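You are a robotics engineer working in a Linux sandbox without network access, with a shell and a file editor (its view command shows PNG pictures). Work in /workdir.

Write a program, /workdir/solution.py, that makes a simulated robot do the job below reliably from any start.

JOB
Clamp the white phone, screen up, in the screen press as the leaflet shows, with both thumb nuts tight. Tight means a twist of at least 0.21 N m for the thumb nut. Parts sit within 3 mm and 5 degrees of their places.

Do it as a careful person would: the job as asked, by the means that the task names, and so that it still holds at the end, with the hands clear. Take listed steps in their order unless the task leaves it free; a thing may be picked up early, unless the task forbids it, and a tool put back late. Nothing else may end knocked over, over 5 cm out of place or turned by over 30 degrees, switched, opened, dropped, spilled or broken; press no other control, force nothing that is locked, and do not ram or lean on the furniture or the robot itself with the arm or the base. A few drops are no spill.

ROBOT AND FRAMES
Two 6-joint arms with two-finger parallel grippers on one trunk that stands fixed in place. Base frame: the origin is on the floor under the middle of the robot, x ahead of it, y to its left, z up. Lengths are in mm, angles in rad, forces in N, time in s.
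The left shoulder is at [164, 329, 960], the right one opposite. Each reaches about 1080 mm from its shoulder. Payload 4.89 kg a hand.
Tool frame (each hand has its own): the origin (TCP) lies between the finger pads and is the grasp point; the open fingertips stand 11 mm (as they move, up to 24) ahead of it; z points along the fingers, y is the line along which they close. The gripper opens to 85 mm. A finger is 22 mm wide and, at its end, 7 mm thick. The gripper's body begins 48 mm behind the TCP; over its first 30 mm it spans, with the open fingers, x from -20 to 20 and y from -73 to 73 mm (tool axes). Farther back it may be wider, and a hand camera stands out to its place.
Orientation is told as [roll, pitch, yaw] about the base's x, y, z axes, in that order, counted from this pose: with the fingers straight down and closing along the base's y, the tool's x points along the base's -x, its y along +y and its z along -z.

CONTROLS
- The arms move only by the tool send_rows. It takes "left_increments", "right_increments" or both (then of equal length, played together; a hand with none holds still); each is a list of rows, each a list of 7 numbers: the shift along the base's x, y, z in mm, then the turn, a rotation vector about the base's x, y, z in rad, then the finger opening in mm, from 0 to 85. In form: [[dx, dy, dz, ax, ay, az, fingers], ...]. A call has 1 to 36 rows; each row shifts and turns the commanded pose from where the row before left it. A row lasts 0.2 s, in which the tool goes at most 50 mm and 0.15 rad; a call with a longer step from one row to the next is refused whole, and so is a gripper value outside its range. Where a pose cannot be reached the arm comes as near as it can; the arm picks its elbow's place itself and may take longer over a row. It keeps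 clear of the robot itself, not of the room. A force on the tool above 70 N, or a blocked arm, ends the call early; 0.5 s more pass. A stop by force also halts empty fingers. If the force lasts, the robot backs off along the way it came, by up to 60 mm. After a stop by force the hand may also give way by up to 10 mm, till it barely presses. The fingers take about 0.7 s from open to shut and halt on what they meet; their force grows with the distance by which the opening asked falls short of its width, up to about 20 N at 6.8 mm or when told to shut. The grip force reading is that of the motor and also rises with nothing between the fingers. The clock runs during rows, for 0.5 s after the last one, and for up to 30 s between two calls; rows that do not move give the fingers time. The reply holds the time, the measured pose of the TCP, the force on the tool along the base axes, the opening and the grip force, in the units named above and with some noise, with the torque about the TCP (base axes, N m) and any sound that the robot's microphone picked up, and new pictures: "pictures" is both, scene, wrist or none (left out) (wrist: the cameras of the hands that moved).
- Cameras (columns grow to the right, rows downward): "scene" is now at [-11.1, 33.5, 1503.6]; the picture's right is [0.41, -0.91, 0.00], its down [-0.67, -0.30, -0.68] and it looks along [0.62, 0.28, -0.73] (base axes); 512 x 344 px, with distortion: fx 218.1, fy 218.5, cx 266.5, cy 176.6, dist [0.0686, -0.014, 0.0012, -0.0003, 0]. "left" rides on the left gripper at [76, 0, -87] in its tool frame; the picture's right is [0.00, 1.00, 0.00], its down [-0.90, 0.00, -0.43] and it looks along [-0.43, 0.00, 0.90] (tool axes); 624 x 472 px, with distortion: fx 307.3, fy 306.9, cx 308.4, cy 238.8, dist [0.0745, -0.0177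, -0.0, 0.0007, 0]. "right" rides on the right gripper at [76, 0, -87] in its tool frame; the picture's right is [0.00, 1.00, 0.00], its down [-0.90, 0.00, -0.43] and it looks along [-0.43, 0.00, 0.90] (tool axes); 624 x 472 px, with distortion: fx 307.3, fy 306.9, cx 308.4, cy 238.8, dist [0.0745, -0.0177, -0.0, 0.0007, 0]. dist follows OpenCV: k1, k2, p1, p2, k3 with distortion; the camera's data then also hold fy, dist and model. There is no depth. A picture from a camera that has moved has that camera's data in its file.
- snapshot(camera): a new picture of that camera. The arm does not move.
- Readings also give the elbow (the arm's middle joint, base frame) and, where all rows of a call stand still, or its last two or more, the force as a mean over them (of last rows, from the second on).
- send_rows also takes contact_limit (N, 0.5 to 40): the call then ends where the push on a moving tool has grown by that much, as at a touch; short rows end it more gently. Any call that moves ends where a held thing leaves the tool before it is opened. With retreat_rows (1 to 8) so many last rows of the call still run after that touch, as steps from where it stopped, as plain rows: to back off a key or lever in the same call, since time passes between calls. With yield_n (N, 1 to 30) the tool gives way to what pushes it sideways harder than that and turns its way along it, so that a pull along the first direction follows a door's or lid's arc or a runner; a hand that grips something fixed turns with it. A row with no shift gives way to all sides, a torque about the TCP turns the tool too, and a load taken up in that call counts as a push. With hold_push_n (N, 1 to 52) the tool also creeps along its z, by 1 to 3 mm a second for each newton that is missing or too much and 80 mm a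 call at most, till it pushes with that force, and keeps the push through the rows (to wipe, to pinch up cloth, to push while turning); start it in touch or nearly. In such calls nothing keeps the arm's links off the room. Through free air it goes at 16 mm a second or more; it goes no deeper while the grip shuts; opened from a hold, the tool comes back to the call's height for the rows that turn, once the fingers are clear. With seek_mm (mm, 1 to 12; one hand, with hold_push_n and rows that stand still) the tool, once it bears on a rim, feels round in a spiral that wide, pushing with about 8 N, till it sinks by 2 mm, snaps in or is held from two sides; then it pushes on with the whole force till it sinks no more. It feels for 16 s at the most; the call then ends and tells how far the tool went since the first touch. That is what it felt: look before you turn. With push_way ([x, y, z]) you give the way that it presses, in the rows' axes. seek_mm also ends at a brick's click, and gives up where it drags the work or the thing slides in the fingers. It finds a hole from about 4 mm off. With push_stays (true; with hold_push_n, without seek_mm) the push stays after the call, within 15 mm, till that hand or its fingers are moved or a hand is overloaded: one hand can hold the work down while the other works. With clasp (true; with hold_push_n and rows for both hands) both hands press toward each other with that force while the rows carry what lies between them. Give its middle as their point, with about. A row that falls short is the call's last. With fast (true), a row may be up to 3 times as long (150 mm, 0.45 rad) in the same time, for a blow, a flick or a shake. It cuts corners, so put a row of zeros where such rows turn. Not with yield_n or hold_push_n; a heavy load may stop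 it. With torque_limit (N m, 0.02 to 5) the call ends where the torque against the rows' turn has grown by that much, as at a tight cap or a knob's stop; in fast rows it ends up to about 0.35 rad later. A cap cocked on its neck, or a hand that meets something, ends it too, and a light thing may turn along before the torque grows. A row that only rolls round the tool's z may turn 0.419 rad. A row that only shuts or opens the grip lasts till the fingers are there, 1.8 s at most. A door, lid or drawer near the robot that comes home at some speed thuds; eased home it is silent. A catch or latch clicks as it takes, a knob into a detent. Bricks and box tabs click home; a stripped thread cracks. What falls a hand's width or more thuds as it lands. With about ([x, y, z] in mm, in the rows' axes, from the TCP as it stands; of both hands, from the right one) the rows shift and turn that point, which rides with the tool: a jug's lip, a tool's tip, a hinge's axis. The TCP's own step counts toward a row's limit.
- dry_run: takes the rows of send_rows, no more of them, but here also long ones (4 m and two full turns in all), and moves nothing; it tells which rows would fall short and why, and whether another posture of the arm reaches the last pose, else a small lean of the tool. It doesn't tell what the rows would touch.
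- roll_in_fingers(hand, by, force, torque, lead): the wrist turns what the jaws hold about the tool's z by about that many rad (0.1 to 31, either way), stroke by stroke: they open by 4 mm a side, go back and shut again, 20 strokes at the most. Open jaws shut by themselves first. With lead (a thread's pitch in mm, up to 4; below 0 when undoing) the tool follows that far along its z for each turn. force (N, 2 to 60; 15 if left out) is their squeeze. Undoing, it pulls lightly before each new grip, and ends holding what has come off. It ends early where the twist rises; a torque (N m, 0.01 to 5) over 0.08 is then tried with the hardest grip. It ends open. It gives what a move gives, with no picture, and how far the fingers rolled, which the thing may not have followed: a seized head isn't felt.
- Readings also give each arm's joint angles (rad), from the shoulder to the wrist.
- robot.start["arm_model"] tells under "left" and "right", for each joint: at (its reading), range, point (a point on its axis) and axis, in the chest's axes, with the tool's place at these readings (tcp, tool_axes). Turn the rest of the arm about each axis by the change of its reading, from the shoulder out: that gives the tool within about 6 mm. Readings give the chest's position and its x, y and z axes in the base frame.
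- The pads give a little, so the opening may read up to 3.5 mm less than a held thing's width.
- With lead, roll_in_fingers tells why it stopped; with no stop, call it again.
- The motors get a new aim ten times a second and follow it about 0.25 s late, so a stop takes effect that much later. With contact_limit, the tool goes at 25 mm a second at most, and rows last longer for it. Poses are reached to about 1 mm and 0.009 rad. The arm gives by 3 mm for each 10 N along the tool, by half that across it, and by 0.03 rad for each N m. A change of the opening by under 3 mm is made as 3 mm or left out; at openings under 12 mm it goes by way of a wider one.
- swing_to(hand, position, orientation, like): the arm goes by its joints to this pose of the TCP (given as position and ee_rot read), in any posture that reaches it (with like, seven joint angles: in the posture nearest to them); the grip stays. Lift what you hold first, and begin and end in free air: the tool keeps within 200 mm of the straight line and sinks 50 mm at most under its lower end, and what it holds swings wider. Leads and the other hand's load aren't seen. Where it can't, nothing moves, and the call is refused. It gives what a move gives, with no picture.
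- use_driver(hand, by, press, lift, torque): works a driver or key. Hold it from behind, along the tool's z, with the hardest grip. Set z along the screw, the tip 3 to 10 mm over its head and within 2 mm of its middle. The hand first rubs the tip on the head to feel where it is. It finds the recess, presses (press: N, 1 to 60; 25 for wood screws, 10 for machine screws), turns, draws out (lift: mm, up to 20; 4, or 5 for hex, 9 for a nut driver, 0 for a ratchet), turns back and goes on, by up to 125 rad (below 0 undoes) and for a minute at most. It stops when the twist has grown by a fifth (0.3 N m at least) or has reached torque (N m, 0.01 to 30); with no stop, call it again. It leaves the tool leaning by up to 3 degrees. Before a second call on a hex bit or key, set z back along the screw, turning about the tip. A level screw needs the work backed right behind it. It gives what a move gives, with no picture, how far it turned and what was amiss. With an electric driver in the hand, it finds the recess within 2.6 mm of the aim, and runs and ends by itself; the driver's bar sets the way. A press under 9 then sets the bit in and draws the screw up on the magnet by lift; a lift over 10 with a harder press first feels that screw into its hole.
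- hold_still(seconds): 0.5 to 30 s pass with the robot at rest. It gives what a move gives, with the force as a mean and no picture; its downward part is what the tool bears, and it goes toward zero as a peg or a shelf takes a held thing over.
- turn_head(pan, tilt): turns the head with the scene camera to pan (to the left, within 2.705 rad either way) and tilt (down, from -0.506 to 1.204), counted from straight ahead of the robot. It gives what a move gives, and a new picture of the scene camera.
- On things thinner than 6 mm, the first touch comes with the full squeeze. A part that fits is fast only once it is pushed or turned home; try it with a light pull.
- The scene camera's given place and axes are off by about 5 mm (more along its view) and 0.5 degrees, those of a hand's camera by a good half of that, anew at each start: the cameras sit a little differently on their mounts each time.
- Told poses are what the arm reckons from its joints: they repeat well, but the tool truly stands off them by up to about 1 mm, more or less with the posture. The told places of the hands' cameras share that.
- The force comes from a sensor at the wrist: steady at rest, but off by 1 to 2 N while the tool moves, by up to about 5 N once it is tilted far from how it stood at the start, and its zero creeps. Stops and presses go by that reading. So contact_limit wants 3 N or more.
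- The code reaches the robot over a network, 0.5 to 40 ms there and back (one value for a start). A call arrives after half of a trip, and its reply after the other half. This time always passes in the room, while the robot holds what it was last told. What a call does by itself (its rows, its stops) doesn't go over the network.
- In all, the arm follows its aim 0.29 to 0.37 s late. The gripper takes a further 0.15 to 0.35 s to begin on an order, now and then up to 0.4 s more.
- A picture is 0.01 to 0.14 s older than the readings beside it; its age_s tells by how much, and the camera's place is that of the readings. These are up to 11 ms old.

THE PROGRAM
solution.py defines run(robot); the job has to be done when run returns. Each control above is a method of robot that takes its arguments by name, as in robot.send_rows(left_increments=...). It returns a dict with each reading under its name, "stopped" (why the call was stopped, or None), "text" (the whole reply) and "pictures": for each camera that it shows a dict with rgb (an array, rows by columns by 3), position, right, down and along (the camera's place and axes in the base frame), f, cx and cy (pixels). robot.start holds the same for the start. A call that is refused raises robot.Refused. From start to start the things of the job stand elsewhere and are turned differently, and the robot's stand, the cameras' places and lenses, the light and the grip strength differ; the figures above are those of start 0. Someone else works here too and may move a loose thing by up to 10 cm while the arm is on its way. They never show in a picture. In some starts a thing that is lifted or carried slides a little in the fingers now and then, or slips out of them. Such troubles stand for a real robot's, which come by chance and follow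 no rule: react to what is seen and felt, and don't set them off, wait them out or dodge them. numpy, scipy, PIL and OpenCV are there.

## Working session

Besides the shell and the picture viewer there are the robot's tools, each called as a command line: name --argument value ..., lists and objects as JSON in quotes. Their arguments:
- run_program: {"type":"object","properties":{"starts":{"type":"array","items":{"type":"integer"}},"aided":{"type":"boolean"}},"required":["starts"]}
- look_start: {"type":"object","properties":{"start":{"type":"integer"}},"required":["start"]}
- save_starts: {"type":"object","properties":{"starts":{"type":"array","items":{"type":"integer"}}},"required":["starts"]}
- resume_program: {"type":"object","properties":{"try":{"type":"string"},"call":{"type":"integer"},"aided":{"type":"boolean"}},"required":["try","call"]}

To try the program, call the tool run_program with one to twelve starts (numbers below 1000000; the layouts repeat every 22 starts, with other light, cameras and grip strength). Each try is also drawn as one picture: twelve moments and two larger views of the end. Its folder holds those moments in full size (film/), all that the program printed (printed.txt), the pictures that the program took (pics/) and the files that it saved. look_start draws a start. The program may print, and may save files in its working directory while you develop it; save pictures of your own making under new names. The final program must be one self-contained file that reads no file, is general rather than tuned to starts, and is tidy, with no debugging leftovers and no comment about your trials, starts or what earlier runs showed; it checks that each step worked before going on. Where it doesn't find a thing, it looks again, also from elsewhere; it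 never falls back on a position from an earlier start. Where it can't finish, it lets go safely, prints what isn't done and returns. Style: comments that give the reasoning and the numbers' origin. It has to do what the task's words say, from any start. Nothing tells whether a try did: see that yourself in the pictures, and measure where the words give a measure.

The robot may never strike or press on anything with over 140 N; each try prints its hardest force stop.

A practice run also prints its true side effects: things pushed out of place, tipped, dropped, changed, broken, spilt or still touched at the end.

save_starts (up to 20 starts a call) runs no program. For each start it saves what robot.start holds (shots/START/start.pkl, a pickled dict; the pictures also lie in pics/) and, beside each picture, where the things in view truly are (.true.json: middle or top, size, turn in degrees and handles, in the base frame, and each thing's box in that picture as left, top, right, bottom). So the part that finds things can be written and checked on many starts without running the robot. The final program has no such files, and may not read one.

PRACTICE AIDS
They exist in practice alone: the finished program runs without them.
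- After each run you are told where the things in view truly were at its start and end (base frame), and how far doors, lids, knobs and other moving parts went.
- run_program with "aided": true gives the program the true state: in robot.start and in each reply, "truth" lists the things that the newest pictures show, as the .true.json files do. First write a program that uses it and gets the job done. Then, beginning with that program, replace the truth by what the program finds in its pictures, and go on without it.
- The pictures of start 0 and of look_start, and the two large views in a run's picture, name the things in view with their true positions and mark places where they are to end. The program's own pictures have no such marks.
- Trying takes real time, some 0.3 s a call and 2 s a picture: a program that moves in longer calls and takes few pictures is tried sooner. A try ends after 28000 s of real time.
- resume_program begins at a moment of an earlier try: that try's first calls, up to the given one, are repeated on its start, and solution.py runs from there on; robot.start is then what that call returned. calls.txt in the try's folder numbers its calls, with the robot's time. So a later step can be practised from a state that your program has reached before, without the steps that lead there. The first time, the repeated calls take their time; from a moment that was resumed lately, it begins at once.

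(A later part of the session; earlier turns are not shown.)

```bash
cd /workdir && sed -n 1,440p src/5_job.py
```

```text
# --------------------------------------------------------------------------------- job

BENCH_HEIGHT = 740.0  # of a usual bench; only a first guess, the press is measured
OVER_GRASP = 32  # the last look is taken with the fingertips this far over their place
MOST_LEAN = 63 * DEGREE  # of the hand from upright; beyond it the wrist nears the bench
TIGHT = 0.21  # N m, as the job asks
PROOF, HARDEST = TIGHT + 0.03, 0.36  # with the sensor's noise; about where the fingers slip

# T is the tool's pose in the part's frame. Only an exact grasp is used to set a part in; after
# any other the part is laid down at a better place and taken anew.
Grasp = namedtuple("Grasp", "cost T width opening exact askew")


def leaning(width, pitch, roll, tips, band):
    """The tool leaning by these degrees, its fingertips at that height.

    What lies of the fingers within a band of heights is centred over the origin.
    """
    end, (points, gaps) = fingertip(width), hand_points(width)
    T = pose(turn=(roll * DEGREE, 0, 0)) @ pose(turn=(0, pitch * DEGREE, 0)) @ FINGERS_DOWN
    T = moved(T, (tips - apply(T, points[gaps < 1])[:, 2].min()) * UP)
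    finger = apply(T, box(np.linspace(-11, 11, 12), (0,), end - np.arange(0, 20, 1.0)))
    return moved(T, -finger[(finger[:, 2] > band[0]) & (finger[:, 2] < band[1])].mean(0) * (1, 1, 0))


@functools.cache
def grasps(shape):
    """Ways to hold a part flat by its sides.

    Best is upright in the middle. Far off or by a wall the hand has to lean about the line
    along which the fingers close, which keeps them flat on the part, to take the part off its
    middle, or to lean a little sideways.
    """
    if shape.round:
        yaws, offsets, rolls = range(0, 360, 15), (0,), (0,)
    else:
        yaws, rolls = (0, 180), (0, 2, -2, 3.5, -3.5)
        offsets = (shape.length / 2 - 16) * np.linspace(-1, 1, 11)
    most_pitch, most_offset = (0, 0) if shape.round else (10, 0) if shape is BAR else (20, 20)
    found = []
    for pitch, roll, raised in itertools.product(range(-40, 51, 5), rolls, (0, 2)):
        if raised and roll:
            continue
        # The fingertips stay just off the bench, and so off the part that this one will lie on.
        tips = (3.5 if shape.round and not pitch else 1.2) + raised
        T = leaning(shape.width, pitch, roll, tips, shape.grip)
        for yaw, offset, spare in itertools.product(yaws, offsets, (12, 6)):
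            exact = abs(pitch) <= most_pitch and abs(offset) <= most_offset + 0.5 and not roll
            cost = (abs(pitch) / 10 + abs(offset) / 10 + abs(roll) + raised + (spare < 12) * 0.7
                    + (pitch > 0) * 0.3 + (not exact) * 4)
            found.append(Grasp(cost, pose((offset, 0, 0), yaw * DEGREE * UP) @ T,
                               shape.width, shape.width + spare, exact, False))
    return found


@functools.cache
def askew_grasps(shape):
    """More ways to hold a part that has tumbled.

    One that leans is held by two opposite edges, as far askew as friction bears, or pinched
    if it stands on edge. A nut on its rim or its head is taken aslant, so that the hand has
    room to turn it up.
    """
    thickness, found = np.ptp(shape.grip), []
    # Each side: the turn to it, the width and the lower edge that the fingers meet, pitches.
    if shape.round:
        yaws, offsets = range(0, 360, 15), (0,)
        sides = [((0, 90, 0), shape.width, 0, (-45, -30, -15, 0)),
                 ((0, 180, 0), shape.width, thickness / 2, (-40, 55, -30, 40))]
    else:
        yaws, offsets, pitches = (0, 180), (0, 12, -12, 24, -24), (0, -10, 10, -20, 20)
        sides = [((roll, 0, 0), thickness, shape.width / 2 - 6, pitches) for roll in (90, -90)]
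        for roll in (12, -12, 24, -24, 35, -35):
            cos, sin = np.cos(roll * DEGREE), abs(np.sin(roll * DEGREE))
            sides.append(((roll, 0, 0), shape.width * cos + thickness * sin,
                          (thickness * cos - shape.width * sin) / 2, pitches))
    for (turn, width, edge, pitches), bite in itertools.product(sides, (8.5, 5.5, 3)):
        for rank, pitch in enumerate(pitches):
            T = pose(turn=np.radians(turn)) @ leaning(width, pitch, 0, edge - bite, (-99, edge + 3))
            for yaw, offset, spare in itertools.product(yaws, offsets, (14, 8)):
                cost = (14 + min(abs(turn[0]), 40) / 10 + rank / 2 + abs(offset) / 10 - bite / 2
                        + (spare < 14))
                found.append(Grasp(cost, pose(shape.middle + (offset, 0, 0), yaw * DEGREE * UP) @ T,
                                   width, width + spare, False, True))
    return found


def touches(shape, T):
    """Where a part can be pushed, as level poses with x along the push.

    A push in the middle of a side shifts it, one near the end of a long side turns it.
    """
    for angle in heading(T) + np.arange(0, 360, 30 if shape.round else 90) * DEGREE:
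        track = pose(turn=angle * UP)
        corners = apply(inv(track) @ T, shape.corners)
        rear = corners[corners[:, 0] < corners[:, 0].min() + 3]
        middle, side = (rear.min(0) + rear.max(0)) / 2, np.ptp(rear[:, 1])
        for share in (0, -0.38, 0.38) if side > 100 and tilt(T) < 10 * DEGREE else (0,):
            yield track @ pose((rear[:, 0].min(), middle[1] + share * side, middle[2]))


def pushed(shape, T, touch, length):
    """The motion of a part that is pushed that far by a fingertip that does not slip on it.

    The bench's friction is taken to act at a third of the part's length from its middle.
    """
    change, way = np.eye(4), touch[:3, 0]
    for gone in range(round(length)):
        finger = touch[:3, 3] + gone * way
        lever = (finger - apply(change @ T, shape.middle)) * (1, 1, 0)
        turn = np.cross(lever, way) / (lever @ lever + (shape.length / 3) ** 2)
        change = pose(finger + way, turn) @ pose(-finger) @ change
    return change


def way_out(T):
    """The direction in which the fingers leave a part: upward, but along their own faces."""
    way = UP - T[:3, 1] * T[2, 1]
    return way / norm(way)


class Job:
    def __init__(self, robot):
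        self.robot = robot
        self.arm = self.bench = None
        self.camera_error = np.eye(4)  # from the hand camera's told pose to its true one
        self.held = self.grasp = None  # the name of the part in the hand, how it was taken,
        self.in_hand = self.as_picked = None  # its pose in the tool frame now and at the grasp
        self.upset = set()  # the parts that may have tumbled since they were measured
        self.misses, self.pushes = 0, []  # grasps that failed in a row; where pushes began
        self.studs = dict(zip(NUTS, (-STUD_X, STUD_X)))
        self.snug = set()  # the nuts that were felt to meet the bar
        self.to_do = [*PARTS, "tightening", "last check"]

    # ---- moving

    def sideroom(self, T, points):
        """How far hand and forearm stay off a wall; the forearm's end is 45 mm in radius."""
        return min(self.bench.sideroom(self.arm.stance(T)[1]) - 45,
                   self.bench.sideroom(apply(T, points)))

    def reaches(self, T, points, slack=5):
        """Whether the arm makes this pose, with the forearm's end well over the studs."""
        stance, forearm_end, stretch = self.arm.stance(T)
        return (stretch > slack and abs(stance[5]) < 2.9 and self.sideroom(T, points) > 0
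                and forearm_end[2] - self.bench.frame[2, 3] > STUD_TOP + 60)

    def route(self, start, goal, ground, points, gaps):
        """Poses from start to goal that pass over everything and keep off the walls, or None.

        Blending the stances keeps every joint in its range. A held part stays as low as it
        can, so that it does not fall far if it slips.
        """
        arm = self.arm
        first, last = arm.stance(start)[0], arm.stance(goal)[0]
        change = np.abs(last - first)
        count = 2 + int(max(norm(goal[:3, 3] - start[:3, 3]) / 11, change[3:].sum() / 0.05))
        even = np.linspace(0, 1, count)
        timings = (even, ramp(even, 0, 0.6), ramp(even, 0.4, 1))
        least_room = min(0, self.sideroom(start, points), self.sideroom(goal, points)) - 3
        best = (np.inf, None)
        for swing, wrist in itertools.product(timings, timings):
            stances = first + np.c_[swing, even, even, wrist, wrist, wrist] * (last - first)
            if self.held:
                stances[1:-1, 2] = min(first[2], last[2])
            path = [arm.from_stance(stance) for stance in stances]
            if min(self.sideroom(T, points) for T in path) < least_room:
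                continue
            lift = np.array([max(0, -self.bench.headroom(ground, T, points, gaps)) for T in path])
            z = maximum_filter1d(np.where(lift > 0, stances[:, 2] + lift, 0), 3)
            z = np.maximum(z, stances[:, 2])
            stances[:, 2] = np.minimum(np.maximum.accumulate(z),
                                       np.maximum.accumulate(z[::-1])[::-1])  # no dips
            if z.max() < best[0] - 20:
                best = (z.max(), [arm.from_stance(stance) for stance in stances])
            if lift.max() < 90:
                break
        return best[1]

    def travel(self, goal):
        """Go to a pose. A held part takes the way on which a fall would harm least."""
        arm, bench = self.arm, self.bench
        points, gaps = hand_points(arm.opening)
        detours = [[], [bench.frame @ pose((0, -120, 160), np.pi / 2 * UP) @ FINGERS_DOWN]]

        def carried(T):
            return bench.local(T @ self.in_hand)[:3, 3]

        def low_at(T, x, y):
            return moved(T, bench.frame[:3, :3] @ ((x, y, OVER_GRASP) - carried(T)))

        def risk(path):
            places = np.array([carried(T) for T in path])
            over = np.maximum(places[1:, 2] - OVER_GRASP, 0)
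            return norm(np.diff(places, axis=0), axis=1) @ (1 + (over / 8) ** 2)

        if self.held:
            under = apply(self.in_hand, PARTS[self.held].underside())
            points, gaps = np.r_[points, under], np.r_[gaps, np.zeros(len(under))]
            front = low_at(goal, np.clip(carried(goal)[0], -STUD_X, STUD_X), -100)
            detours += [[front]] + [[low_at(arm.aim, x, -110), front] for x in (-190, 190)]
        # Any spot may hold a part that has been moved since it was seen.
        ground, paths = np.maximum(bench.heights(grow=12), PLATE.height), []
        for stops in detours:
            if (self.held or not paths) and all(self.reaches(T, points) for T in stops):
                legs = [self.route(a, b, ground, points, gaps + 11)
                        for a, b in zip([arm.aim, *stops], [*stops, goal])]
                if all(legs):
                    paths.append(sum(legs, []))
        if not paths:
            raise Setback("there is no free way")
        path = min(paths, key=risk) if self.held else paths[0]
        # The arm lags and cuts corners, so the ends of the rise and of the way count twice.
        arm.follow([path[0], *path[::2], path[-1], path[-1], goal], rest=2)

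    def lower(self, depth, force, way=UP):
        """Go down till the tool meets that force; gives how much of the depth is left."""
        goal = self.arm.T[:3, 3] @ way - depth
        self.arm.shift(-depth * way, speed=3, contact_limit=force)
        return self.arm.T[:3, 3] @ way - goal

    def rise(self):
        arm = self.arm
        over = moved(arm.aim, OVER_GRASP * way_out(arm.aim))
        arm.follow([arm.from_stance(arm.stance(over)[0])], speed=12)

    # ---- looking

    def picture(self):
        arm = self.arm
        view = View(self.robot.snapshot(camera=arm.hand)["pictures"][arm.hand])
        view.T = view.told @ self.camera_error
        view.hand = [(hand_shape(arm.opening), arm.T)]
        return view

    def look_at(self, target, distance, yaw=0.0, pitch=0.0):
        """A picture of a point, from as near to this yaw (from the bench's y) and pitch as goes."""
        bench, (points, gaps) = self.bench, hand_points(85)
        ground = np.maximum(bench.heights(grow=12), PLATE.height)
        # In the tool frame: the camera's place, and its line of sight that clears the fingers.
        aimed = pose(-np.array([76, 0, -87]) - distance * np.array([-0.27, 0, 0.963]))
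        options = itertools.product(np.arange(-1.5, 1.6, 0.25), np.arange(0, 0.8, 0.1),
                                    np.arange(-0.45, 0.5, 0.15))
        for turn, lean, roll in sorted(options, key=lambda o: abs(o[0]) / 2 + o[1] + abs(o[2])):
            T = (pose(target, (heading(bench.frame) + np.pi / 2 + yaw + turn) * UP)
                 @ pose(turn=(roll, -pitch - lean, 0)) @ FINGERS_DOWN @ aimed)
            if (self.reaches(T, points, slack=10) and self.sideroom(T, points) > 12
                    and bench.headroom(ground, T, points, gaps) > 12):
                self.arm.set_fingers(85)
                self.travel(T)
                return self.picture()
        raise Setback("there is no place to look from")

    def find_press(self):
        """Find press, leaflet and bench roughly with the scene camera, and choose the arm."""
        pan, head_tilt = self.robot.start["head pan, tilt"]
        picture, found = self.robot.start["pictures"]["scene"], []
        for turn in (0.3, -0.3, 0.7, -0.7, None):
            scene = View(picture)
            found = spot(scene, PRESS, pose(BENCH_HEIGHT * UP), [], least=0.35)
            if found or turn is None:
                break
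            picture = self.robot.turn_head(pan=pan + turn, tilt=head_tilt)["pictures"]["scene"]
        if not found:
            raise Failure("the press is not to be seen")
        self.bench = Bench(facing_away(found[0]))
        self.bench.sketch(scene)
        self.bench.find_leaflet([scene])
        self.arm, idle = sorted((Arm(self.robot, hand) for hand in ("left", "right")),
                                key=lambda arm: norm(arm.base - found[0][:3, 3]))
        self.park(idle)

    def park(self, idle):
        """Draw the idle arm in, and swing it outward till it is well off the working arm's way."""
        corners = apply(self.bench.frame, box((-330, 330), (-280, 200), (0,)))
        swept = cv2.convexHull(np.r_[corners, [self.arm.base]][:, :2].astype(np.float32))
        outward, (points, _) = np.sign(idle.base[1] - self.arm.base[1]), hand_points(85)
        stance = idle.stance(idle.T)[0]
        stance[1] = min(stance[1], 400)
        path = [idle.from_stance(stance)]
        while len(path) < 30 and cv2.pointPolygonTest(swept, path[-1][:2, 3].tolist(), True) > -350:
            stance[0] += 0.05 * outward
            T = idle.from_stance(stance)
            if self.bench.sideroom(np.r_[apply(T, points), [idle.stance(T)[1]]]) < 100:
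                break
            path.append(T)
        idle.follow(path, speed=40)

    def measure_press(self):
        """Measure the press from several sides, and with it how the camera sits on the hand.

        The press stands still while the hand turns and leans, which tells the two apart.
        """
        bench, views = self.bench, []
        for yaw in (0, 0.6, -0.6):
            view = self.look_at(apply(bench.frame, (0, 0, 20)), 320, yaw, pitch=0.15)
            fits = [Fit([view], PRESS, T, [], ANYHOW * (1, 1, 2, 0.05, 0.05, 1), FAR)
                    for T in spot(view, PRESS, bench.frame, [], (0, -25, 25), least=0.35)[:3]]
            if any(fit.good for fit in fits):
                bench.frame = facing_away(max(fits, key=lambda fit: fit.match).T)
                views.append(view)
                break
        else:
            raise Failure("the hand camera does not find the press")
        bench.find_leaflet(views)
        for yaw, pitch in ((0, 0.5), (1.4, 0.35), (1.4, 0), (-1.4, 0), (-1.4, 0.35)):
            views.append(self.look_at(apply(bench.frame, (0, 0, 20)), 225, yaw, pitch))
        x, guess = np.zeros(12), bench.frame
        spread = np.array([4, 4, 8, 0.01, 0.01, 0.01, 10, 10, 10, 0.0005, 0.0005, 0.05])
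        for reach in (20, *FAR, 2):
            edges = [Edges(view, PRESS, bench.frame, [], reach) for view in views]

            def misfit(x):
                self.camera_error, bench.frame = pose(x[:3], x[3:6]), guess @ pose(x[6:9], x[9:])
                for view in views:
                    view.T = view.told @ self.camera_error
                return np.concatenate([e.misfit(bench.frame) for e in edges])

            x = solve(misfit, np.concatenate([e.weight for e in edges]), x, spread, reach)
            error = misfit(x)
        if np.median(np.abs(error)) > 0.6:
            raise Setback("the pictures of the press do not agree")
        bench.find_leaflet(views)
        for view in views:
            bench.observe(view)
        return True

    def survey(self, wanted=None):
        """Look over the bench around the press, till the wanted part is found if one is named."""
        bench, views = self.bench, []
        places = [(170, -120), (-170, -120)]
        if wanted:
            places += [(-230, 90), (0, 90), (230, 90), (0, -200), (-400, -100)]
        for x, y in places:
            views.append(self.look_at(apply(bench.frame, (x, y, 0)), 340))
            bench.observe(views[-1])
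            if wanted and wanted not in bench.loose:
                bench.note(wanted, bench.search(views[-1], wanted, ALL_HEIGHTS))
            if wanted in bench.loose:
                break
        if wanted and wanted not in bench.loose:
            bench.note(wanted, bench.glimpse(views, wanted))
        bench.find_edges()
        return True

    def examine(self, name, yaw):
        """Measure a part where it should be; from three sides if one picture leaves a doubt."""
        bench, shape, guess = self.bench, PARTS[name], self.bench.loose[name]
        distance = 260 if shape is BAR else 220
        # A nut on its stud can only be higher or lower, which shows best from the side.
        on_stud = name in NUTS and self.seat_error(name, guess)[0] < 5
        views = [self.look_at(guess[:3, 3], distance, yaw, 0.45 * on_stud)]
        bench.observe(views[0], but=name)
        if on_stud:
            fit = max((Fit(views, NUT, moved(self.seat(name), z * UP), bench.things(name), ON_STUD)
                       for z in (0, 5, 10)), key=lambda fit: fit.match)
            fit = Fit(views, NUT, fit.T, bench.things(name), ON_STUD, FINE)
        else:
            fit = Fit(views, shape, guess, bench.things(name), ANYHOW / 5)
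        if fit.good and fit.match > 0.75 and name not in self.upset:
            bench.note(name, fit.T)
            return views
        leads = (bench.search(views[0], name, ALL_HEIGHTS), fit.T if fit.good else None,
                 bench.glimpse(views, name), guess)
        guess = next(T for T in leads if T is not None)
        views += [self.look_at(guess[:3, 3], distance, yaw + turn, 0.3) for turn in (1.3, -1.3)]
        bench.note(name, bench.triangulate(views, name, guess))
        for view in views:
            bench.observe(view, but=name)
        return views

    def locate(self, name):
        """Measure a part and give the views of it; where it is not, look all over."""
        for yaw in (0, 0.5, -0.5, 0.2):
            if name not in self.bench.loose:
                self.survey(name)
            if name in self.bench.loose:
                views = self.examine(name, yaw)
                if name in self.bench.loose:
                    self.upset.discard(name)
                    return views
        raise Failure(f"the {name} is not to be found")

    # ---- handling

    def seat(self, name, turned=0.0):
        x = self.studs.get(name, 0)
        return self.bench.frame @ pose((x, 0, SEAT_HEIGHT[name]), turned * UP)

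    def seat_error(self, name, T):
        """How far a pose is beside a part's seat and above it, and by what angle it is off."""
        off = inv(self.seat(name)) @ T
        twist = 0 if PARTS[name].round else abs(np.arcsin(off[1, 0]))
        return norm(off[:2, 3]), off[2, 3], max(tilt(off), twist)

    def choose_grasp(self, options, T, ground, slack=5):
        """The best of these grasps that the arm reaches and that has room, or None."""
        best, hands = (np.inf, None), {}
        for grasp in sorted(options, key=lambda grasp: grasp.cost):
            if grasp.cost > best[0]:
                break
            if grasp.opening not in hands:
                hands[grasp.opening] = hand_points(grasp.opening, grasp.opening - 6)
            (points, gaps), tool = hands[grasp.opening], T @ grasp.T
            if tilt(tool) < np.pi - MOST_LEAN or not self.reaches(tool, points, slack):
                continue
            way_in = [moved(tool, back * way_out(tool)) for back in (0, 12, OVER_GRASP)]
            if (self.reaches(way_in[-1], points, slack)
                    and all(self.bench.headroom(ground, at, points, gaps) > 0 for at in way_in)):
                stance, _, stretch = self.arm.stance(tool)
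                cost = (grasp.cost + 0.2 * abs(stance[5]) + ramp(stretch, 25, 0)
                        + 3 * self.arm.cramped(tool))
                if cost < best[0]:
                    best = (cost, grasp)
        return best[1]

    def last_look(self, name, views):
        """From just over a part, see that it is still there, and measure it once more."""
        bench, shape, T = self.bench, PARTS[name], self.bench.loose[name]
        view = self.picture()
        bench.observe(view, but=name)
        there = Fit([view], shape, T, bench.things(name), ANYHOW / 5, FAR)
        if there.good and norm(there.T[:3, 3] - T[:3, 3]) < 4:
            bench.note(name, Fit([*views, view], shape, there.T, bench.things(name), ANYHOW / 5).T)
        elif (tilt(T) < 10 * DEGREE
              or Silhouettes([view], [bench.traces(view, name)], shape).filled(T) < 0.3):
            raise Setback(f"the {name} is not where it was")
        here = bench.local(bench.loose[name])
        if tilt(here) < 3 * DEGREE and abs(here[2, 3]) < 2:  # it lies flat on the bench
            here = pose(here[:3, 3] * (1, 1, 0.4), heading(here) * UP)
        return bench.frame @ here

    def pick(self, name, grasp, views):
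        arm, bench, shape = self.arm, self.bench, PARTS[name]
        goal = bench.loose[name] @ grasp.T
        way, tips = way_out(goal), apply(goal, fingertip(grasp.width) * UP)
        clear = min(((apply(bench.loose[name], shape.corners) - tips) @ way).max() + 4, 42)
        self.travel(moved(goal, max(OVER_GRASP, clear + 8) * way))
        T = self.last_look(name, views)
```

```bash
cd /workdir && sed -n 441,850p src/5_job.py
```

```text
        goal = T @ grasp.T
        if bench.headroom(bench.heights(name, grow=0), goal, *hand_points(grasp.opening)) < -1.5:
            raise Setback(f"something has come to lie by the {name}")
        arm.set_fingers(grasp.opening)
        arm.follow([moved(goal, (clear + 3) * way)], speed=10)
        arm.settle(moved(goal, (clear + 3) * way))
        if self.lower((arm.T - goal)[:3, 3] @ way, 8, way) > 2:
            raise Setback(f"the fingers met something over the {name}")
        arm.set_fingers(0)
        if not -4.5 < (arm.opening - grasp.width) / (3 if grasp.askew else 1) < 2.5:
            raise Setback(f"the fingers did not get the {name}")
        self.held, self.grasp, self.in_hand = name, grasp, inv(arm.T) @ T
        self.in_hand[1, 3] = inv(grasp.T)[1, 3]  # the fingers have centred it
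        if shape.round:  # so that, as with the other parts, its own y joins the fingers
            self.in_hand = self.in_hand @ pose(turn=heading(grasp.T) * UP)
        self.as_picked = self.in_hand
        del bench.loose[name]
        arm.shift(OVER_GRASP * UP, speed=8, rest=2)
        if not grasp.askew:
            self.measure_held(self.picture())

    def holds(self):
        return self.held is not None and self.arm.opening > 0.7 * self.grasp.width

    def measure_held(self, view):
        """See how the part sits in the fingers, where it may have slid. Gives shape and pose."""
        arm, shape = self.arm, PARTS[self.held]
        if not self.holds():
            raise Setback(f"the {self.held} has left the fingers")
        if "pad" in self.held:
            shape = pad_shape(shape.stuff, arm.opening + 0.3)  # rubber narrows in the grip
        # Between flat fingers it can only slide along them and pivot about the line joining them.
        guess = arm.T @ moved(self.as_picked, (self.in_hand - self.as_picked)[:3, 3] * (1, 0, 1),
                              turn_between(self.as_picked, self.in_hand) * (0, 1, 0))
        best = Fit([view], shape, guess, [], NOT_SLID, FINE)
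        for slide, sink, droop in sorted(itertools.product((0, 8, -8), (0, 6), (0, 0.15, -0.15)),
                                         key=np.count_nonzero):
            fit = Fit([view], shape, guess @ pose((slide, 0, -sink), (0, droop, 0)), [], HELD, FAR)
            if fit.good and fit.match > best.match + 0.03:
                best = fit
            if best.good and best.match > 0.75:
                break
        if not best.good:
            raise Setback(f"the {self.held} is not seen clearly in the fingers")
        self.in_hand = inv(arm.T) @ best.T
        return shape, best.T

    def let_go(self, opening):
        arm, name = self.arm, self.held
        self.bench.loose[name], self.held = arm.T @ self.in_hand, None
        arm.set_fingers(opening)
        self.rise()

    def most_level(self, points, gaps):
        """The held part's pose over a level surface: as near to flat as leaves the hand room."""
        tool, corners = inv(self.as_picked), PARTS[self.held].corners
        axis = np.cross(UP, tool[:3, 2]) + 1e-9  # a turn about it brings the hand upright
        for angle in np.arange(0, np.pi - tilt(tool) + DEGREE, 2 * DEGREE):
            T = pose(turn=angle * axis / norm(axis))
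            part, hand = apply(T, corners)[:, 2].min(), (apply(T @ tool, points)[:, 2] - gaps).min()
            if hand > part - 3 and tilt(T @ tool) > np.pi - MOST_LEAN:
                break
        return moved(T, -min(part, hand) * UP)

    def put_aside(self):
        """Lay the held part on the nearest bare spot where it can be taken up well."""
        arm, bench, shape = self.arm, self.bench, PARTS[self.held]
        opening = self.grasp.width + (24 if self.grasp.askew else 9)  # room to tip flat
        ground, (points, gaps) = bench.heights(grow=5), hand_points(opening, self.grasp.width)
        upright = [grasp for grasp in grasps(shape) if grasp.cost < 0.1]
        plan = shape.underside(margin=15 if self.grasp.askew else 7) + UP
        unseen = cv2.morphologyEx((bench.cover == 0).astype(np.uint8), cv2.MORPH_OPEN,
                                  np.ones((5, 5)))
        laying, here = self.most_level(points, gaps) @ inv(self.as_picked), bench.local(arm.T)
        yaw = np.arctan2(here[1, 1], here[0, 1]) - np.arctan2(laying[1, 1], laying[0, 1])
        spots = itertools.product(np.arange(-300, 301, 12), np.arange(bench.front + 40, 100, 12),
                                  np.arange(-180, 180, 15) * DEGREE)
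        best = (np.inf, None)
        for cost, x, y, turn in sorted((np.hypot(x - here[0, 3], y - here[1, 3]) + 50 * abs(turn),
                                        x, y, turn) for x, y, turn in spots):
            if cost > best[0]:
                break
            spot_here = pose((x, y, 0), (yaw + turn) * UP)
            T, footprint = bench.frame @ spot_here, apply(spot_here, plan)
            if footprint[:, 1].min() < bench.front + 15 or bench.headroom(ground, T, plan) < 0:
                continue
            tool = T @ laying
            if (self.reaches(tool, points) and self.reaches(moved(tool, OVER_GRASP * UP), points)
                    and bench.headroom(ground, tool, points, gaps) > -1.5):
                columns, rows = bench.cells(footprint).T // 2
                cost += 300 * unseen[rows, columns].mean()
                cost += 300 * arm.cramped(tool)
                cost += 5 * max(0, 185 - bench.sideroom(T[:3, 3]))
                if cost < best[0] and not self.choose_grasp(upright, T, ground, slack=25):
                    cost += 1000
                if cost < best[0]:
                    best = (cost, tool)
        if best[1] is None:
            raise Failure(f"there is no room to lay the {self.held} down")
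        self.travel(moved(best[1], OVER_GRASP * UP))
        self.lower(OVER_GRASP + 1.5, force=8)
        if self.grasp.askew or self.slid_far():
            self.upset.add(self.held)
        self.in_hand = self.as_picked
        self.let_go(opening)

    def push_outcome(self, name, touch, ground):
        """How far to push a part at a touch, and a cost that is low if it can then be taken."""
        bench, shape, T = self.bench, PARTS[name], self.bench.loose[name]
        options = [grasp for grasp in grasps(shape) if grasp.cost < 10][::3]
        x, y, _ = apply(bench.local(T), shape.middle)
        flat = bench.frame @ pose((x, y, 0), heading(bench.local(T)) * UP)
        handy, best = apply(bench.frame, (0, -150, 0)), (np.inf, 0)
        for length in range(10, 200, 10):
            change = pushed(shape, T, touch, length)
            footprint = apply(change @ flat, shape.underside(margin=15))
            if (bench.headroom(ground, change @ T, shape.underside(-4)) < -6
                    or apply(inv(bench.frame), footprint)[:, 1].min() < bench.front
                    or bench.sideroom(footprint) < -12 or abs(heading(change)) > 1):
                break
            if (bench.headroom(ground, change @ flat, shape.underside(-4)) > -1
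                    and self.choose_grasp(options, change @ flat, ground, slack=15)):
                return length, length
            gain = norm(flat[:3, 3] - handy) - norm(apply(change, flat[:3, 3]) - handy)
            best = min(best, (400 - gain - 2 * min(length, 40), length))
        return best

    def push_poses(self, name, touch, length, ground):
        """The first and last pose of the shut fingers in a push, as upright as goes; or None."""
        bench, (points, gaps) = self.bench, hand_points(0)
        top = apply(inv(touch) @ bench.loose[name], PARTS[name].corners)[:, 2].max()
        tips = max(1.5 - bench.local(touch)[2, 3], -8)
        leans = itertools.product(range(-40, 41, 10), range(-30, 31, 10), (180, 0, 90, 270))
        for pitch, roll, yaw in sorted(leans, key=lambda lean: abs(lean[0]) + 1.5 * abs(lean[1])):
            T = pose(turn=yaw * DEGREE * UP) @ leaning(0, pitch, roll, tips, (tips, tips + 9))
            hand = apply(T, points)
            foremost = hand[hand[:, 2] < top + 4, 0].max()
            path = [touch @ moved(T, (x - foremost, 0, 0)) for x in range(-5, length + 1, 5)]
            lift = max(0, -min(bench.headroom(ground, at, points, gaps) for at in path))
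            ends = [moved(at, lift * UP) for at in (path[0], path[-1])]
            if tips + lift < 1 and all(self.reaches(moved(at, z * UP), points)
                                       for at in ends for z in (0, OVER_GRASP)):
                return ends
        return None

    def nudge(self, name):
        """Push or turn a part that the fingers cannot get around to where they can."""
        arm, bench, shape = self.arm, self.bench, PARTS[name]
        ground, T, plans = bench.heights(name), bench.loose[name], []
        for touch in touches(shape, T):
            cost, length = self.push_outcome(name, touch, ground)
            ends = length and self.push_poses(name, touch, length, ground)
            if ends:
                tried = sum(norm(touch[:3, 3] - place) < 10 for place in self.pushes)
                topples = not shape.round and T[:3, 2] @ touch[:3, 0] > 0.5  # by its raised edge
                plans.append((cost + 200 * topples + 400 * tried, touch, *ends))
        if not plans:
            raise Setback(f"there is no room to take or to push the {name}")
        _, touch, first, last = min(plans, key=lambda plan: plan[0])
        self.pushes.append(touch[:3, 3])
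        self.upset.add(name)
        arm.set_fingers(0)
        self.travel(moved(first, OVER_GRASP * UP))
        arm.settle(moved(first, OVER_GRASP * UP))
        if self.lower(arm.T[2, 3] - first[2, 3], force=7) > 2.5:
            raise Setback(f"the fingers met something behind the {name}")
        arm.shift((last - first)[:3, 3], speed=5, contact_limit=12)
        bench.note(name, pushed(shape, T, touch, norm((arm.T - first)[:3, 3]) - 5) @ T)
        arm.shift(-4 * touch[:3, 0])
        self.rise()

    def line_up(self, name, turned, height):
        """Bring the held part over its seat, its underside at that height over the bench.

        Part and press are measured in the same picture, so the arm's own errors drop out.
        """
        arm, bench = self.arm, self.bench
        over_seat = bench.local(moved(self.seat(name, turned), (height - SEAT_HEIGHT[name]) * UP))
        for _ in range(4):
            view = self.picture()
            others = [self.measure_held(view)] + bench.things()[1:]
            press = Fit([view], PRESS, bench.frame, others, FIXED, FINE).T
            goal = press @ over_seat @ inv(self.in_hand)
            if self.slid_far():
                raise Setback(f"the {name} has slid far in the fingers")
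            shift, turn = goal[:3, 3] - arm.T[:3, 3], turn_between(arm.T, goal)
            if norm(shift) > 1.5 or norm(turn) > DEGREE:
                arm.follow([moved(arm.aim, shift, turn)], speed=5, spin=0.04, rest=2)
            arm.settle(goal)
            if norm(shift) < 5 and norm(turn) < 2 * DEGREE:
                break
        return goal

    def slid_far(self):
        return (norm(turn_between(self.as_picked, self.in_hand)) > 12 * DEGREE
                or norm(self.as_picked[:3, 3] - self.in_hand[:3, 3]) > 12)

    def set_in(self, name):
        """Carry the held part to the press and lower it onto its seat, or a nut onto its stud."""
        arm, bench, shape = self.arm, self.bench, PARTS[name]
        mouth = STUD_TOP if shape in (BAR, NUT) else GUIDE_TOP
        rest = ON_THREAD if shape is NUT else SEAT_HEIGHT[name]
        ground, (points, gaps) = bench.heights(grow=1), hand_points(shape.width + 9, shape.width)
        if self.slid_far():
            raise Setback(f"the {name} has slid far in the fingers")
        if shape is NUT:
            ways = [heading(bench.local(self.at_nut(name, rest) @ self.in_hand))]
        else:
            ways = [0, np.pi]
        tools = []
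        for turned in ways:
            tool = self.seat(name, turned) @ inv(self.in_hand)
            over = moved(tool, (mouth + 11 - SEAT_HEIGHT[name]) * UP)
            if self.reaches(over, points, 2) and bench.headroom(ground, tool, points, gaps) > -2:
                change = arm.stance(over)[0] - arm.stance(arm.T)[0]
                tools.append((abs(change[5]), turned, over))
        if not tools:
            raise Setback(f"the {name} cannot be set in as it is held")
        _, turned, over = min(tools, key=lambda entry: entry[0])
        self.travel(over)
        self.line_up(name, turned, mouth + 11)
        self.lower(9, force=7)
        # If it catches, the next tries feel one step of the aim to either side.
        for aside in ((0, 0), (0, 0), (0.8, 0), (-0.8, 0), (0, 0.8), (0, -0.8)):
            goal = self.line_up(name, turned, mouth + 2)
            if any(aside):
                arm.settle(moved(goal, bench.frame[:3, :2] @ aside))
            for depth, force in ((mouth - 6, 7), (rest - 1.5, 12)):
                under = bench.local(arm.T @ self.in_hand)[2, 3]
                if under > depth + 1 and self.lower(under - depth, force) > 1.5:
                    break
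            under = bench.local(arm.T @ self.in_hand)[2, 3]
            if under > rest + 1.5:
                self.measure_held(self.picture())
                under = bench.local(arm.T @ self.in_hand)[2, 3]
            if under < rest + 2:
                break
            arm.shift((mouth + 3 - under) * UP, speed=5, rest=2)
        else:
            raise Setback(f"the {name} does not go in")
        if shape is NUT:  # a first turn about the stud, so that the thread holds it
            axis, start = pose(self.seat(name)[:3, 3]), arm.aim
            arm.follow([axis @ pose(-angle * THREAD_LEAD / (2 * np.pi) * UP, -angle * UP)
                        @ inv(axis) @ start for angle in np.arange(0.12, 2.5, 0.12)])
        self.let_go(shape.width + 9)

    def recover(self):
        """After a setback: free the hand, so that the part can be looked for anew."""
        arm, bench = self.arm, self.bench
        arm.follow([], rest=3)
        if self.holds():
            self.rise()
            self.put_aside()
            return
        if self.held:
            T = bench.local(arm.T @ self.in_hand)
            bench.note(self.held, bench.frame @ pose(T[:3, 3] * (1, 1, 0), heading(T) * UP))
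            self.upset.add(self.held)
            self.held = None
        if arm.fingers == 0 and arm.opening > 3:
            arm.set_fingers(min(arm.opening + 8, 85))
        self.rise()

    def is_seated(self, name, T, spare=2.0):
        """Whether a part lies on its seat, well within the job's 3 mm and 5 degrees."""
        beside, above, angle = self.seat_error(name, T)
        return beside < 2.2 and angle < 3.5 * DEGREE and -2.5 < above < spare

    def mount(self, name):
        """Look where a part is and bring it one step nearer to its seat. True once it is there."""
        bench, shape = self.bench, PARTS[name]
        views = self.locate(name)
        T = bench.loose[name]
        # The bar rocks on the boss, so each nut is run down only as far as keeps it level.
        if self.is_seated(name, T, 0.7 if shape is NUT and name not in self.snug else 2.0):
            bench.seated[name] = bench.loose.pop(name)
            return True
        if shape is NUT and self.is_seated(name, T, ON_THREAD + 2 - SEAT_HEIGHT[name]):
            self.run_down(name)
            return False
        options = grasps(shape) + (askew_grasps(shape) if tilt(T) > 5 * DEGREE else [])
        grasp = self.choose_grasp(options, T, bench.heights(name))
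        if grasp is None or self.misses >= 3:
            self.misses = 0
            self.nudge(name)
            return False
        self.misses += 1
        self.pick(name, grasp, views)
        self.misses = 0
        if grasp.exact:
            self.set_in(name)
        else:
            self.put_aside()
        return False

    # ---- the nuts

    def at_nut(self, name, height):
        """The tool around a nut whose underside is at that height.

        A stroke of the wrist turns 2.6 rad clockwise; from this yaw the camera stays on the
        robot's side of the stud, away from the leaflet.
        """
        place = (self.studs[name], 0, height + 3.5 + fingertip(NUT.width))
        return self.bench.frame @ pose(place, (np.pi / 2 + 1.3) * UP) @ FINGERS_DOWN

    def take_nut(self, name, height):
        """Bring the open fingers down around a nut on its stud."""
        arm, goal = self.arm, self.at_nut(name, height)
        arm.set_fingers(NUT.width + 13)
        self.travel(arm.from_stance(arm.stance(goal)[0] + (0, 0, 24, 0, 0, 0)))
        arm.follow([moved(goal, 14 * UP)], speed=8)
        arm.settle(moved(goal, 14 * UP))
        if self.lower(arm.T[2, 3] - goal[2, 3], force=8) > 2:
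            raise Setback(f"the fingers met something over the {name}")
        arm.settle(goal)

    def run_down(self, name):
        """Turn a nut toward the bar, by no more than its measured height over it calls for."""
        bench, sink = self.bench, THREAD_LEAD / (2 * np.pi)  # mm for each rad
        gap = bench.local(bench.loose[name])[2, 3] - SEAT_HEIGHT[name]
        self.take_nut(name, SEAT_HEIGHT[name] + gap)
        rolled, stopped = self.arm.roll(by=min(31.0, float(gap / sink)))
        if stopped:
            self.snug.add(name)
        bench.note(name, moved(self.seat(name), (gap - rolled * sink) * UP))
        self.rise()

    def twist(self, name, angle, torque):
        """Turn a seated nut on by that angle at most; tells whether it took that torque."""
        self.take_nut(name, SEAT_HEIGHT[name])
        _, stopped = self.arm.roll(by=angle, torque=torque)
        self.rise()
        return "rose to the torque" in stopped

    def tighten(self):
        """Tighten the nuts by turns, since each eases a little when the other is drawn up."""
        if not all([self.twist(name, 2.6, PROOF) for name in NUTS[::-1]]):
            return False
        for name in 2 * NUTS[::-1]:
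            self.twist(name, 1.6, HARDEST)
        return all([self.twist(name, 1.6, PROOF) for name in NUTS[::-1]])

    # ---- the whole job

    def inspect(self):
        """See that the bar and the nuts still sit right; the bar holds all that lies under it."""
        bench = self.bench
        view = self.look_at(self.seat("bridge bar")[:3, 3], 240)
        fits = {name: Fit([view], PARTS[name], self.seat(name), bench.things(name), ANYHOW / 5)
                for name in ("bridge bar", *NUTS)}
        return all(fit.good and self.is_seated(name, fit.T) for name, fit in fits.items())

    def withdraw(self):
        """Lay down what is still held, and take the hand well up and back from the bench."""
        arm = self.arm
        try:
            self.recover()
        except (Setback, Failure):
            if self.held:  # it can go nowhere else, so it is set down on what lies below
                self.lower(self.bench.local(arm.T @ self.in_hand)[2, 3], force=7)
                self.let_go(min(arm.opening + 12, 85))
        self.travel(self.bench.frame @ pose((0, -200, 260), np.pi / 2 * UP) @ FINGERS_DOWN)

    def insist(self, what, tries, step, *arguments):
        """Repeat a step till it tells that it is done, and free the hand after each setback."""
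        troubled = False
        for _ in range(tries):
            try:
                if troubled:
                    self.recover()
                    troubled = False
                if step(*arguments):
                    return
            except Setback as setback:
                print(f"{what}: {setback}; trying again")
                troubled = True
        raise Failure(f"{what} did not work out")

    def work(self):
        self.find_press()
        self.insist("measuring the press", 3, self.measure_press)
        self.insist("looking over the bench", 3, self.survey)
        for name in PARTS:
            self.insist(f"fitting the {name}", 24, self.mount, name)
            self.to_do.remove(name)
        self.insist("tightening the nuts", 8, self.tighten)
        self.to_do.remove("tightening")
        self.insist("the last check", 3, self.inspect)
        self.to_do.remove("last check")


def facing_away(T):
    """The level pose at T whose y points away from the robot; the press is the same both ways."""
    angle = heading(T) + (0 if T[:2, 1] @ T[:2, 3] > 0 else np.pi)
    return pose(T[:3, 3], angle * UP)


def run(robot):
    job, troubles = Job(robot), (Failure, Setback, robot.Refused)
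    try:
        job.work()
        print(f"The phone is clamped; each thumb nut took a twist of {PROOF:.2f} N m or more.")
    except troubles as trouble:
        print(f"Stopped: {trouble}. Not done: {', '.join(job.to_do)}.")
    try:
        if job.arm:
            job.withdraw()
    except troubles as trouble:
        print(f"The hand could not be drawn back: {trouble}.")
```

```bash
cd /workdir && ls runs | tail -15; cat dev/lib.py; cat dev/t16.py; ls runs/018_start7
```

```text
017_start6
017_start8
017_start9
018_start0
018_start1
018_start10
018_start11
018_start14
018_start16
018_start17
018_start19
018_start20
018_start21
018_start4
018_start7
import pickle,time,json,glob,sys,re
exec(''.join(open(f).read() for f in sorted(glob.glob('/workdir/src/[1-5]_*.py'))))
np.set_printoptions(precision=2,suppress=True,linewidth=200)
def S(T): return f'{T[:3,3]} {np.degrees(Rotation.from_matrix(T[:3,:3]).as_euler("xyz"))}'
def P(p,e): return pose(p,Rotation.from_euler('xyz',np.radians(e)).as_rotvec())
def nums(s): return [np.array(x.split(),float) for x in re.findall(r'\[([-0-9. e]+)\]',s)]
_st=pickle.load(open('/workdir/shots/0/start.pkl','rb'))
MOUNT=inv(P(_st['left_position'],np.degrees(_st['left_ee_rot']))@FINGERS_DOWN)@View(_st['pictures']['left']).told
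class Run:
    def __init__(s,d):
        s.name=d; s.d=d='/workdir/runs/'+d; s.log=open(d+'/log.txt').read().split('\n')
        s.hand=[l for l in s.log if 'find_press' in l][0].split()[3]
        v=nums([l for l in s.log if 'measure_press press' in l][0]); s.frame=P(v[0],v[1]); s.cam=P(v[-2],v[-1]); s.leaflet=s.frame@P(v[2],v[3])
        s.snaps=[int(l.split()[0]) for l in open(d+'/calls.txt') if l.strip().endswith('snapshot')]
        fs=sorted(glob.glob(f'{d}/pics/*_{s.hand}.png'),key=lambda f:int(f.split('/')[-1].split('_')[0]))[1:]
        s.files=dict(zip(s.snaps,fs)); s.states={}
        try: s.states=pickle.load(open(d+'/states.pkl','rb'))
        except FileNotFoundError:
            st=pickle.load(open(f'/workdir/shots/{d.split("start")[-1]}/start.pkl','rb')); h=s.hand
            s.mount=inv(P(st[h+'_position'],np.degrees(st[h+'_ee_rot']))@FINGERS_DOWN)@View(st['pictures'][h]).told
        else: last=s.states[max(s.states)]; s.frame,s.cam=last['frame'],last['cam']
    def view(s,n,opening=85):
        f=s.files[n]; p=json.load(open(f[:-3]+'json')); p['rgb']=cv2.imread(f)[:,:,::-1]
        v=View(p); v.T=v.told@s.cam; v.n=n
        if s.states: v.st=s.states[n]; v.tool,v.opening=v.st['tool'],v.st['opening']
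        else: v.tool,v.opening=v.told@inv(s.mount),opening
        v.hand=[(hand_shape(v.opening),v.tool)]; return v
def draw(v,things=(),edges=(),z=2,crop=None):
    im=cv2.resize(v.rgb[:,:,::-1].astype(np.uint8),None,fx=z,fy=z,interpolation=cv2.INTER_CUBIC)
    def dot(p,c): cv2.circle(im,tuple(int(round(a)) for a in (np.array(p)+.5)*z-.5),1 if z>1.5 else 0,c,-1)
    for sh,T in things:
        for so in sh.solids:
            r=outline(v,so,T,step=5)
            if r and (so.traced or sh is PRESS): [dot(p,(255,255,255)) for p in r[1]]
    for e in edges:
        if e.count: [dot(p,(0,255,0) if w>0.2 else (0,0,255)) for p,w in zip(e.found,e.weight)]
    if crop: im=im[int(crop[1]*z):int(crop[3]*z),int(crop[0]*z):int(crop[2]*z)].copy()
    cv2.putText(im,str(v.n),(5,20),0,0.6,(0,255,255),2); return im
def save(ims,cols=3):
    ims=list(ims)
    while len(ims)%cols: ims.append(ims[0]*0)
    cv2.imwrite('/workdir/view/a.png',np.vstack([np.hstack(ims[i:i+cols]) for i in range(0,len(ims),cols)]))
sys_argv=__import__('sys').argv; __import__('sys').argv=['x']
exec(open('/workdir/dev/t15.py').read())
class Fake:
    class Refused(Exception): pass
    def __init__(s,start,hand):
        s.start=start; s.h=hand; s.T=P(start[hand+'_position'],np.degrees(start[hand+'_ee_rot'])); s.trace=[]; s.block=0
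    def send_rows(s,**k):
        for r in k[s.h+'_increments']:
            assert norm(r[:3])<=50 and norm(r[3:6])<=0.15 and 0<=r[6]<=85,r
            s.T=moved(s.T,r[:3],r[3:6]); s.trace.append(s.T@FINGERS_DOWN)
        h=s.h
        return {'stopped':None,h+'_position':s.T[:3,3],h+'_ee_rot':Rotation.from_matrix(s.T[:3,:3]).as_euler('xyz'),h+'_opening':max(r[6],s.block),h+'_force':[0]*3,h+'_ft_torque':[0]*3}
def job_at(run,n):
    r=Run(run); j=Job(Fake(_st,r.hand)); j.arm=Arm(j.robot,r.hand); j.bench=bench_at(r,n); j.r=r
    j.robot.T=r.states[n]['tool']@FINGERS_DOWN; j.arm.T=j.arm.aim=r.states[n]['tool']
    j.last_look=lambda name,views: j.bench.loose[name]; j.measure_held=lambda v:None; j.picture=lambda:None
    return j
def act(j,name):
    b=j.bench; T=b.loose[name]; sh=PARTS[name]; t=time.time()
    g=j.choose_grasp(grasps(sh)+(askew_grasps(sh) if tilt(T)>5*DEGREE else []),T,b.heights(name))
    print(name,'at',S(b.local(T)))
    if g:
        print('  grasp',round(g.cost,1),g.exact,g.askew,round(g.width,1),S(g.T@FINGERS_DOWN),'tool',S(b.local(T@g.T)@FINGERS_DOWN))
        j.robot.block=g.width; j.pick(name,g,[]); j.put_aside(); j.robot.block=0; j.arm.set_fingers(85); print('  laid',S(b.local(b.loose[name])),'stance',np.degrees(j.arm.stance(j.arm.T)[0][3:]).round())
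    else:
        try: j.nudge(name); print('  pushed to',S(b.local(b.loose[name])),'tool',S(b.local(j.arm.T)@FINGERS_DOWN))
        except Setback as e: print('  ',e)
    print('   t',round(time.time()-t,1))
if len(sys_argv)>1:
  for run,n in (('017_start17',19),('017_start21',19),('017_start6',51)):
    j=job_at(run,n); act(j,'green pad')
    if run!='017_start6': act(j,'green pad')
  j=job_at('017_start6',51); b=j.bench
  for p,e in (((0,-57,21),(45,0,0)),((0,57,21),(-45,0,0)),((0,-48,26),(62,0,0)),((0,0,26.5),(29,0,0)),((0,0,26.5),(-29,0,0)),((10,0,27),(0,-13,0)),((0,-20,41),(0,0,4))):
    b.loose['green pad']=b.frame@P(p,e); act(j,'green pad')
  for p,e in (((-90,-90,15),(180,0,0)),((-90,-90,14.3),(90,0,30)),((-90,70,15),(180,0,0)),((-95,-30,27),(180,0,0)),((-95,-30,12),(0,0,0)),((95,30,26.3),(90,0,0))):
    b.loose[NUTS[0]]=b.frame@P(p,e); act(j,NUTS[0])
  b.loose['bridge bar']=b.frame@P((0,-200,12),(90,0,0)); act(j,'bridge bar')
calls.txt
film
film.png
log.txt
pics
printed.txt
solution.py
states.pkl
```

```bash
cd /workdir && f=$(find runs/018_start7 -name log.txt); grep -n "pressure plate" $f | head -3; awk '/DROP pressure/{p=1} p' $f | cut -c1-260 | head -40
```

```text
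77: 428.9 #186 locate pressure plate [ 718.13 -426.02  739.88] [ -0.   -0.2 -21.3] local [ 209.39 -150.73   -0.57] [-0.  -0.2 68. ]
80: 444.3 #197 pick pressure plate exact=True askew=False cost 0.0 w 59.2 stance [ 0. -0. -9.] grasp [-0.13 -0.   20.72] [ 0.  -0.2  0.1] open 59.2 slack 268 side 11
81: 444.3 #197 DROP pressure plate [ -0.25 -54.01  52.  ] [0. 0. 0.]
 444.3 #197 DROP pressure plate [ -0.25 -54.01  52.  ] [0. 0. 0.]
 452.1 #200 !! travel practice drop
 454.9 #202 recover () done 
 478.6 #210 triangulate pressure plate guess [-11.51 -89.04  14.84] -> [-11.49 -89.12  15.18] [ -0.    0.4 173.1]
 478.6 #210 locate pressure plate [ 777.29 -204.46  755.61] [-0.   0.4 83.7] local [-11.49 -89.12  15.18] [ -0.    0.4 173.1]
 502.0 #217     send_rows {'contact_limit': 8} [] [777.1, -204.6, 776.1]  F [-0.7, -0.3, 0.0] T [0.02, -0.09, 0.03] 71.2
 505.8 #220 measure_held slid [ 0.8  -0.16 -0.14] [ 0.5 -0.3  0.2] at [-12.12 -89.27  46.17] [  0.4  -0.1 173.3] m 0.99
 505.8 #220 pick pressure plate exact=True askew=False cost 0.0 w 59.2 stance [ 0. -0. 77.] grasp [-0.37  0.04 20.76] [-0.1  0.2 -0.2] open 59.2 slack 174 side 197
 508.9 #222 measure_held slid [ 0.59 -0.37 -0.33] [ 0.5 -0.4  0.2] at [-1.12 -0.81 57.49] [  0.2  -0.1 179.9] m 0.84
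 511.5 #225 measure_held slid [ 0.67  0.4  -0.41] [ 0.5 -0.4  0.2] at [-0.73 -0.2  52.41] [ -0.4   0.  179.9] m 0.84
 516.2 #229     send_rows {'contact_limit': 7} [] [866.9, -215.6, 806.6]  F [-0.8, -0.2, 1.9] T [0.04, -0.12, 0.0] 59.2
 516.2 #230 measure_held slid [ 0.6   0.26 -0.25] [ 0.4 -0.4  0.2] at [-0.25  0.25 45.18] [  0.1  -0.2 179.9] m 0.85
 517.6 #231 !! line_up the arm fell short
 520.3 #233 most_level [0. 0. 0.] [0. 0. 0.]
 527.6 #235     send_rows {'contact_limit': 8} ['stopped in row 10 (right.. as asked'] [766.4, -84.4, 769.4]  F [-1.2, -0.5, 1.1] T [0.07, -0.18, 0.02] 59.2
 530.3 #237 put_aside () done 
 530.3 #237 recover () done 
 536.9 #240 locate pressure plate [766.4  -84.59 747.95] [ 0.6  0.1 90.7] local [-131.48  -98.67    7.52] [   0.6    0.1 -179.9]
 550.0 #247     send_rows {'contact_limit': 8} [] [766.8, -83.7, 769.0]  F [-0.9, -0.3, 0.3] T [0.03, -0.13, 0.01] 71.2
 554.0 #250 measure_held slid [ 0.26 -0.03 -0.12] [-0.4 -0.3  0.1] at [-132.5   -98.84   38.94] [   0.3   -0.4 -179.8] m 0.97
 554.0 #250 pick pressure plate exact=True askew=False cost 0.0 w 59.2 stance [-1.  0. 75.] grasp [ 0.19 -0.04 21.11] [ 0.1  0.3 -0. ] open 59.5 slack 137 side 306
 558.9 #252 measure_held slid [0.45 0.01 0.04] [-0.5 -0.3  0.1] at [-0.28  0.63 51.12] [   0.     0.  -179.9] m 0.84
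 561.5 #254     send_rows {'contact_limit': 7} [] [867.3, -214.9, 806.6]  F [-1.3, -0.4, 1.8] T [0.06, -0.14, 0.0] 59.5
 561.5 #255 measure_held slid [ 0.45 -0.01 -0.04] [-0.5 -0.3  0. ] at [-0.21  0.54 45.04] [   0.    -0.  -179.9] m 0.88
 567.2 #260     send_rows {'contact_limit': 7} ['stopped in row 4 (right .. as asked'] [867.8, -214.3, 805.7]  F [-0.1, 0.0, 2.1] T [0.02, -0.07, 0.0] 59.2
 567.2 #261 measure_held slid [0.28 0.01 0.73] [ 0.2 -0.6  0.2] at [-0.68  1.16 44.91] [   0.3   -0.4 -179.7] m 0.86
 568.5 #263 measure_held slid [0.23 0.12 0.87] [ 0.  -0.6  0.2] at [-0.6   1.01 45.05] [   0.3   -0.3 -179.7] m 0.86
 574.3 #268     send_rows {'contact_limit': 7} ['stopped in row 4 (right .. as asked'] [867.6, -214.3, 805.7]  F [-0.6, -0.4, 2.3] T [0.08, -0.11, -0.01] 59.2
 574.3 #269 measure_held slid [0.2  0.46 0.96] [ 0.2 -0.7  0.3] at [-0.46  0.65 45.14] [  0.   -0.1 179.9] m 0.86
 575.6 #271 measure_held slid [0.09 0.38 0.81] [ 0.2 -0.7  0.3] at [-0.15  0.03 44.99] [ -0.    0.2 179.9] m 0.86
 582.3 #277 !! set_in the arm fell short
 585.0 #279 !! recover the arm fell short
 587.8 #281 most_level [0. 0. 0.] [0. 0. 0.]
 595.9 #283     send_rows {'contact_limit': 8} ['stopped in row 12 (right.. as asked'] [767.3, -71.5, 768.8]  F [-0.8, 0.1, 0.5] T [-0.05, -0.12, 0.01] 59.2
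 598.6 #285 put_aside () done 
 598.6 #285 recover () done 
 605.3 #288 locate pressure plate [767.25 -72.27 747.64] [ 0.7  0.1 90.8] local [-143.79  -97.69    7.22] [   0.7    0.1 -179.8]
 618.0 #295     send_rows {'contact_limit': 8} [] [767.5, -71.6, 768.9]  F [-0.3, -0.1, 0.1] T [-0.01, -0.06, 0.01] 71.2
 621.8 #298 measure_held slid [ 0.2  -0.01 -0.21] [-0.4 -0.2  0.1] at [-144.69  -98.12   39.08] [   0.7   -0.3 -179.8] m 0.98
 621.8 #298 pick pressure plate exact=True askew=False cost 0.0 w 59.2 stance [-1.  0. 74.] grasp [-0.01  0.   20.68] [-0.   0.2 -0. ] open 59.5 slack 130 side 317
```

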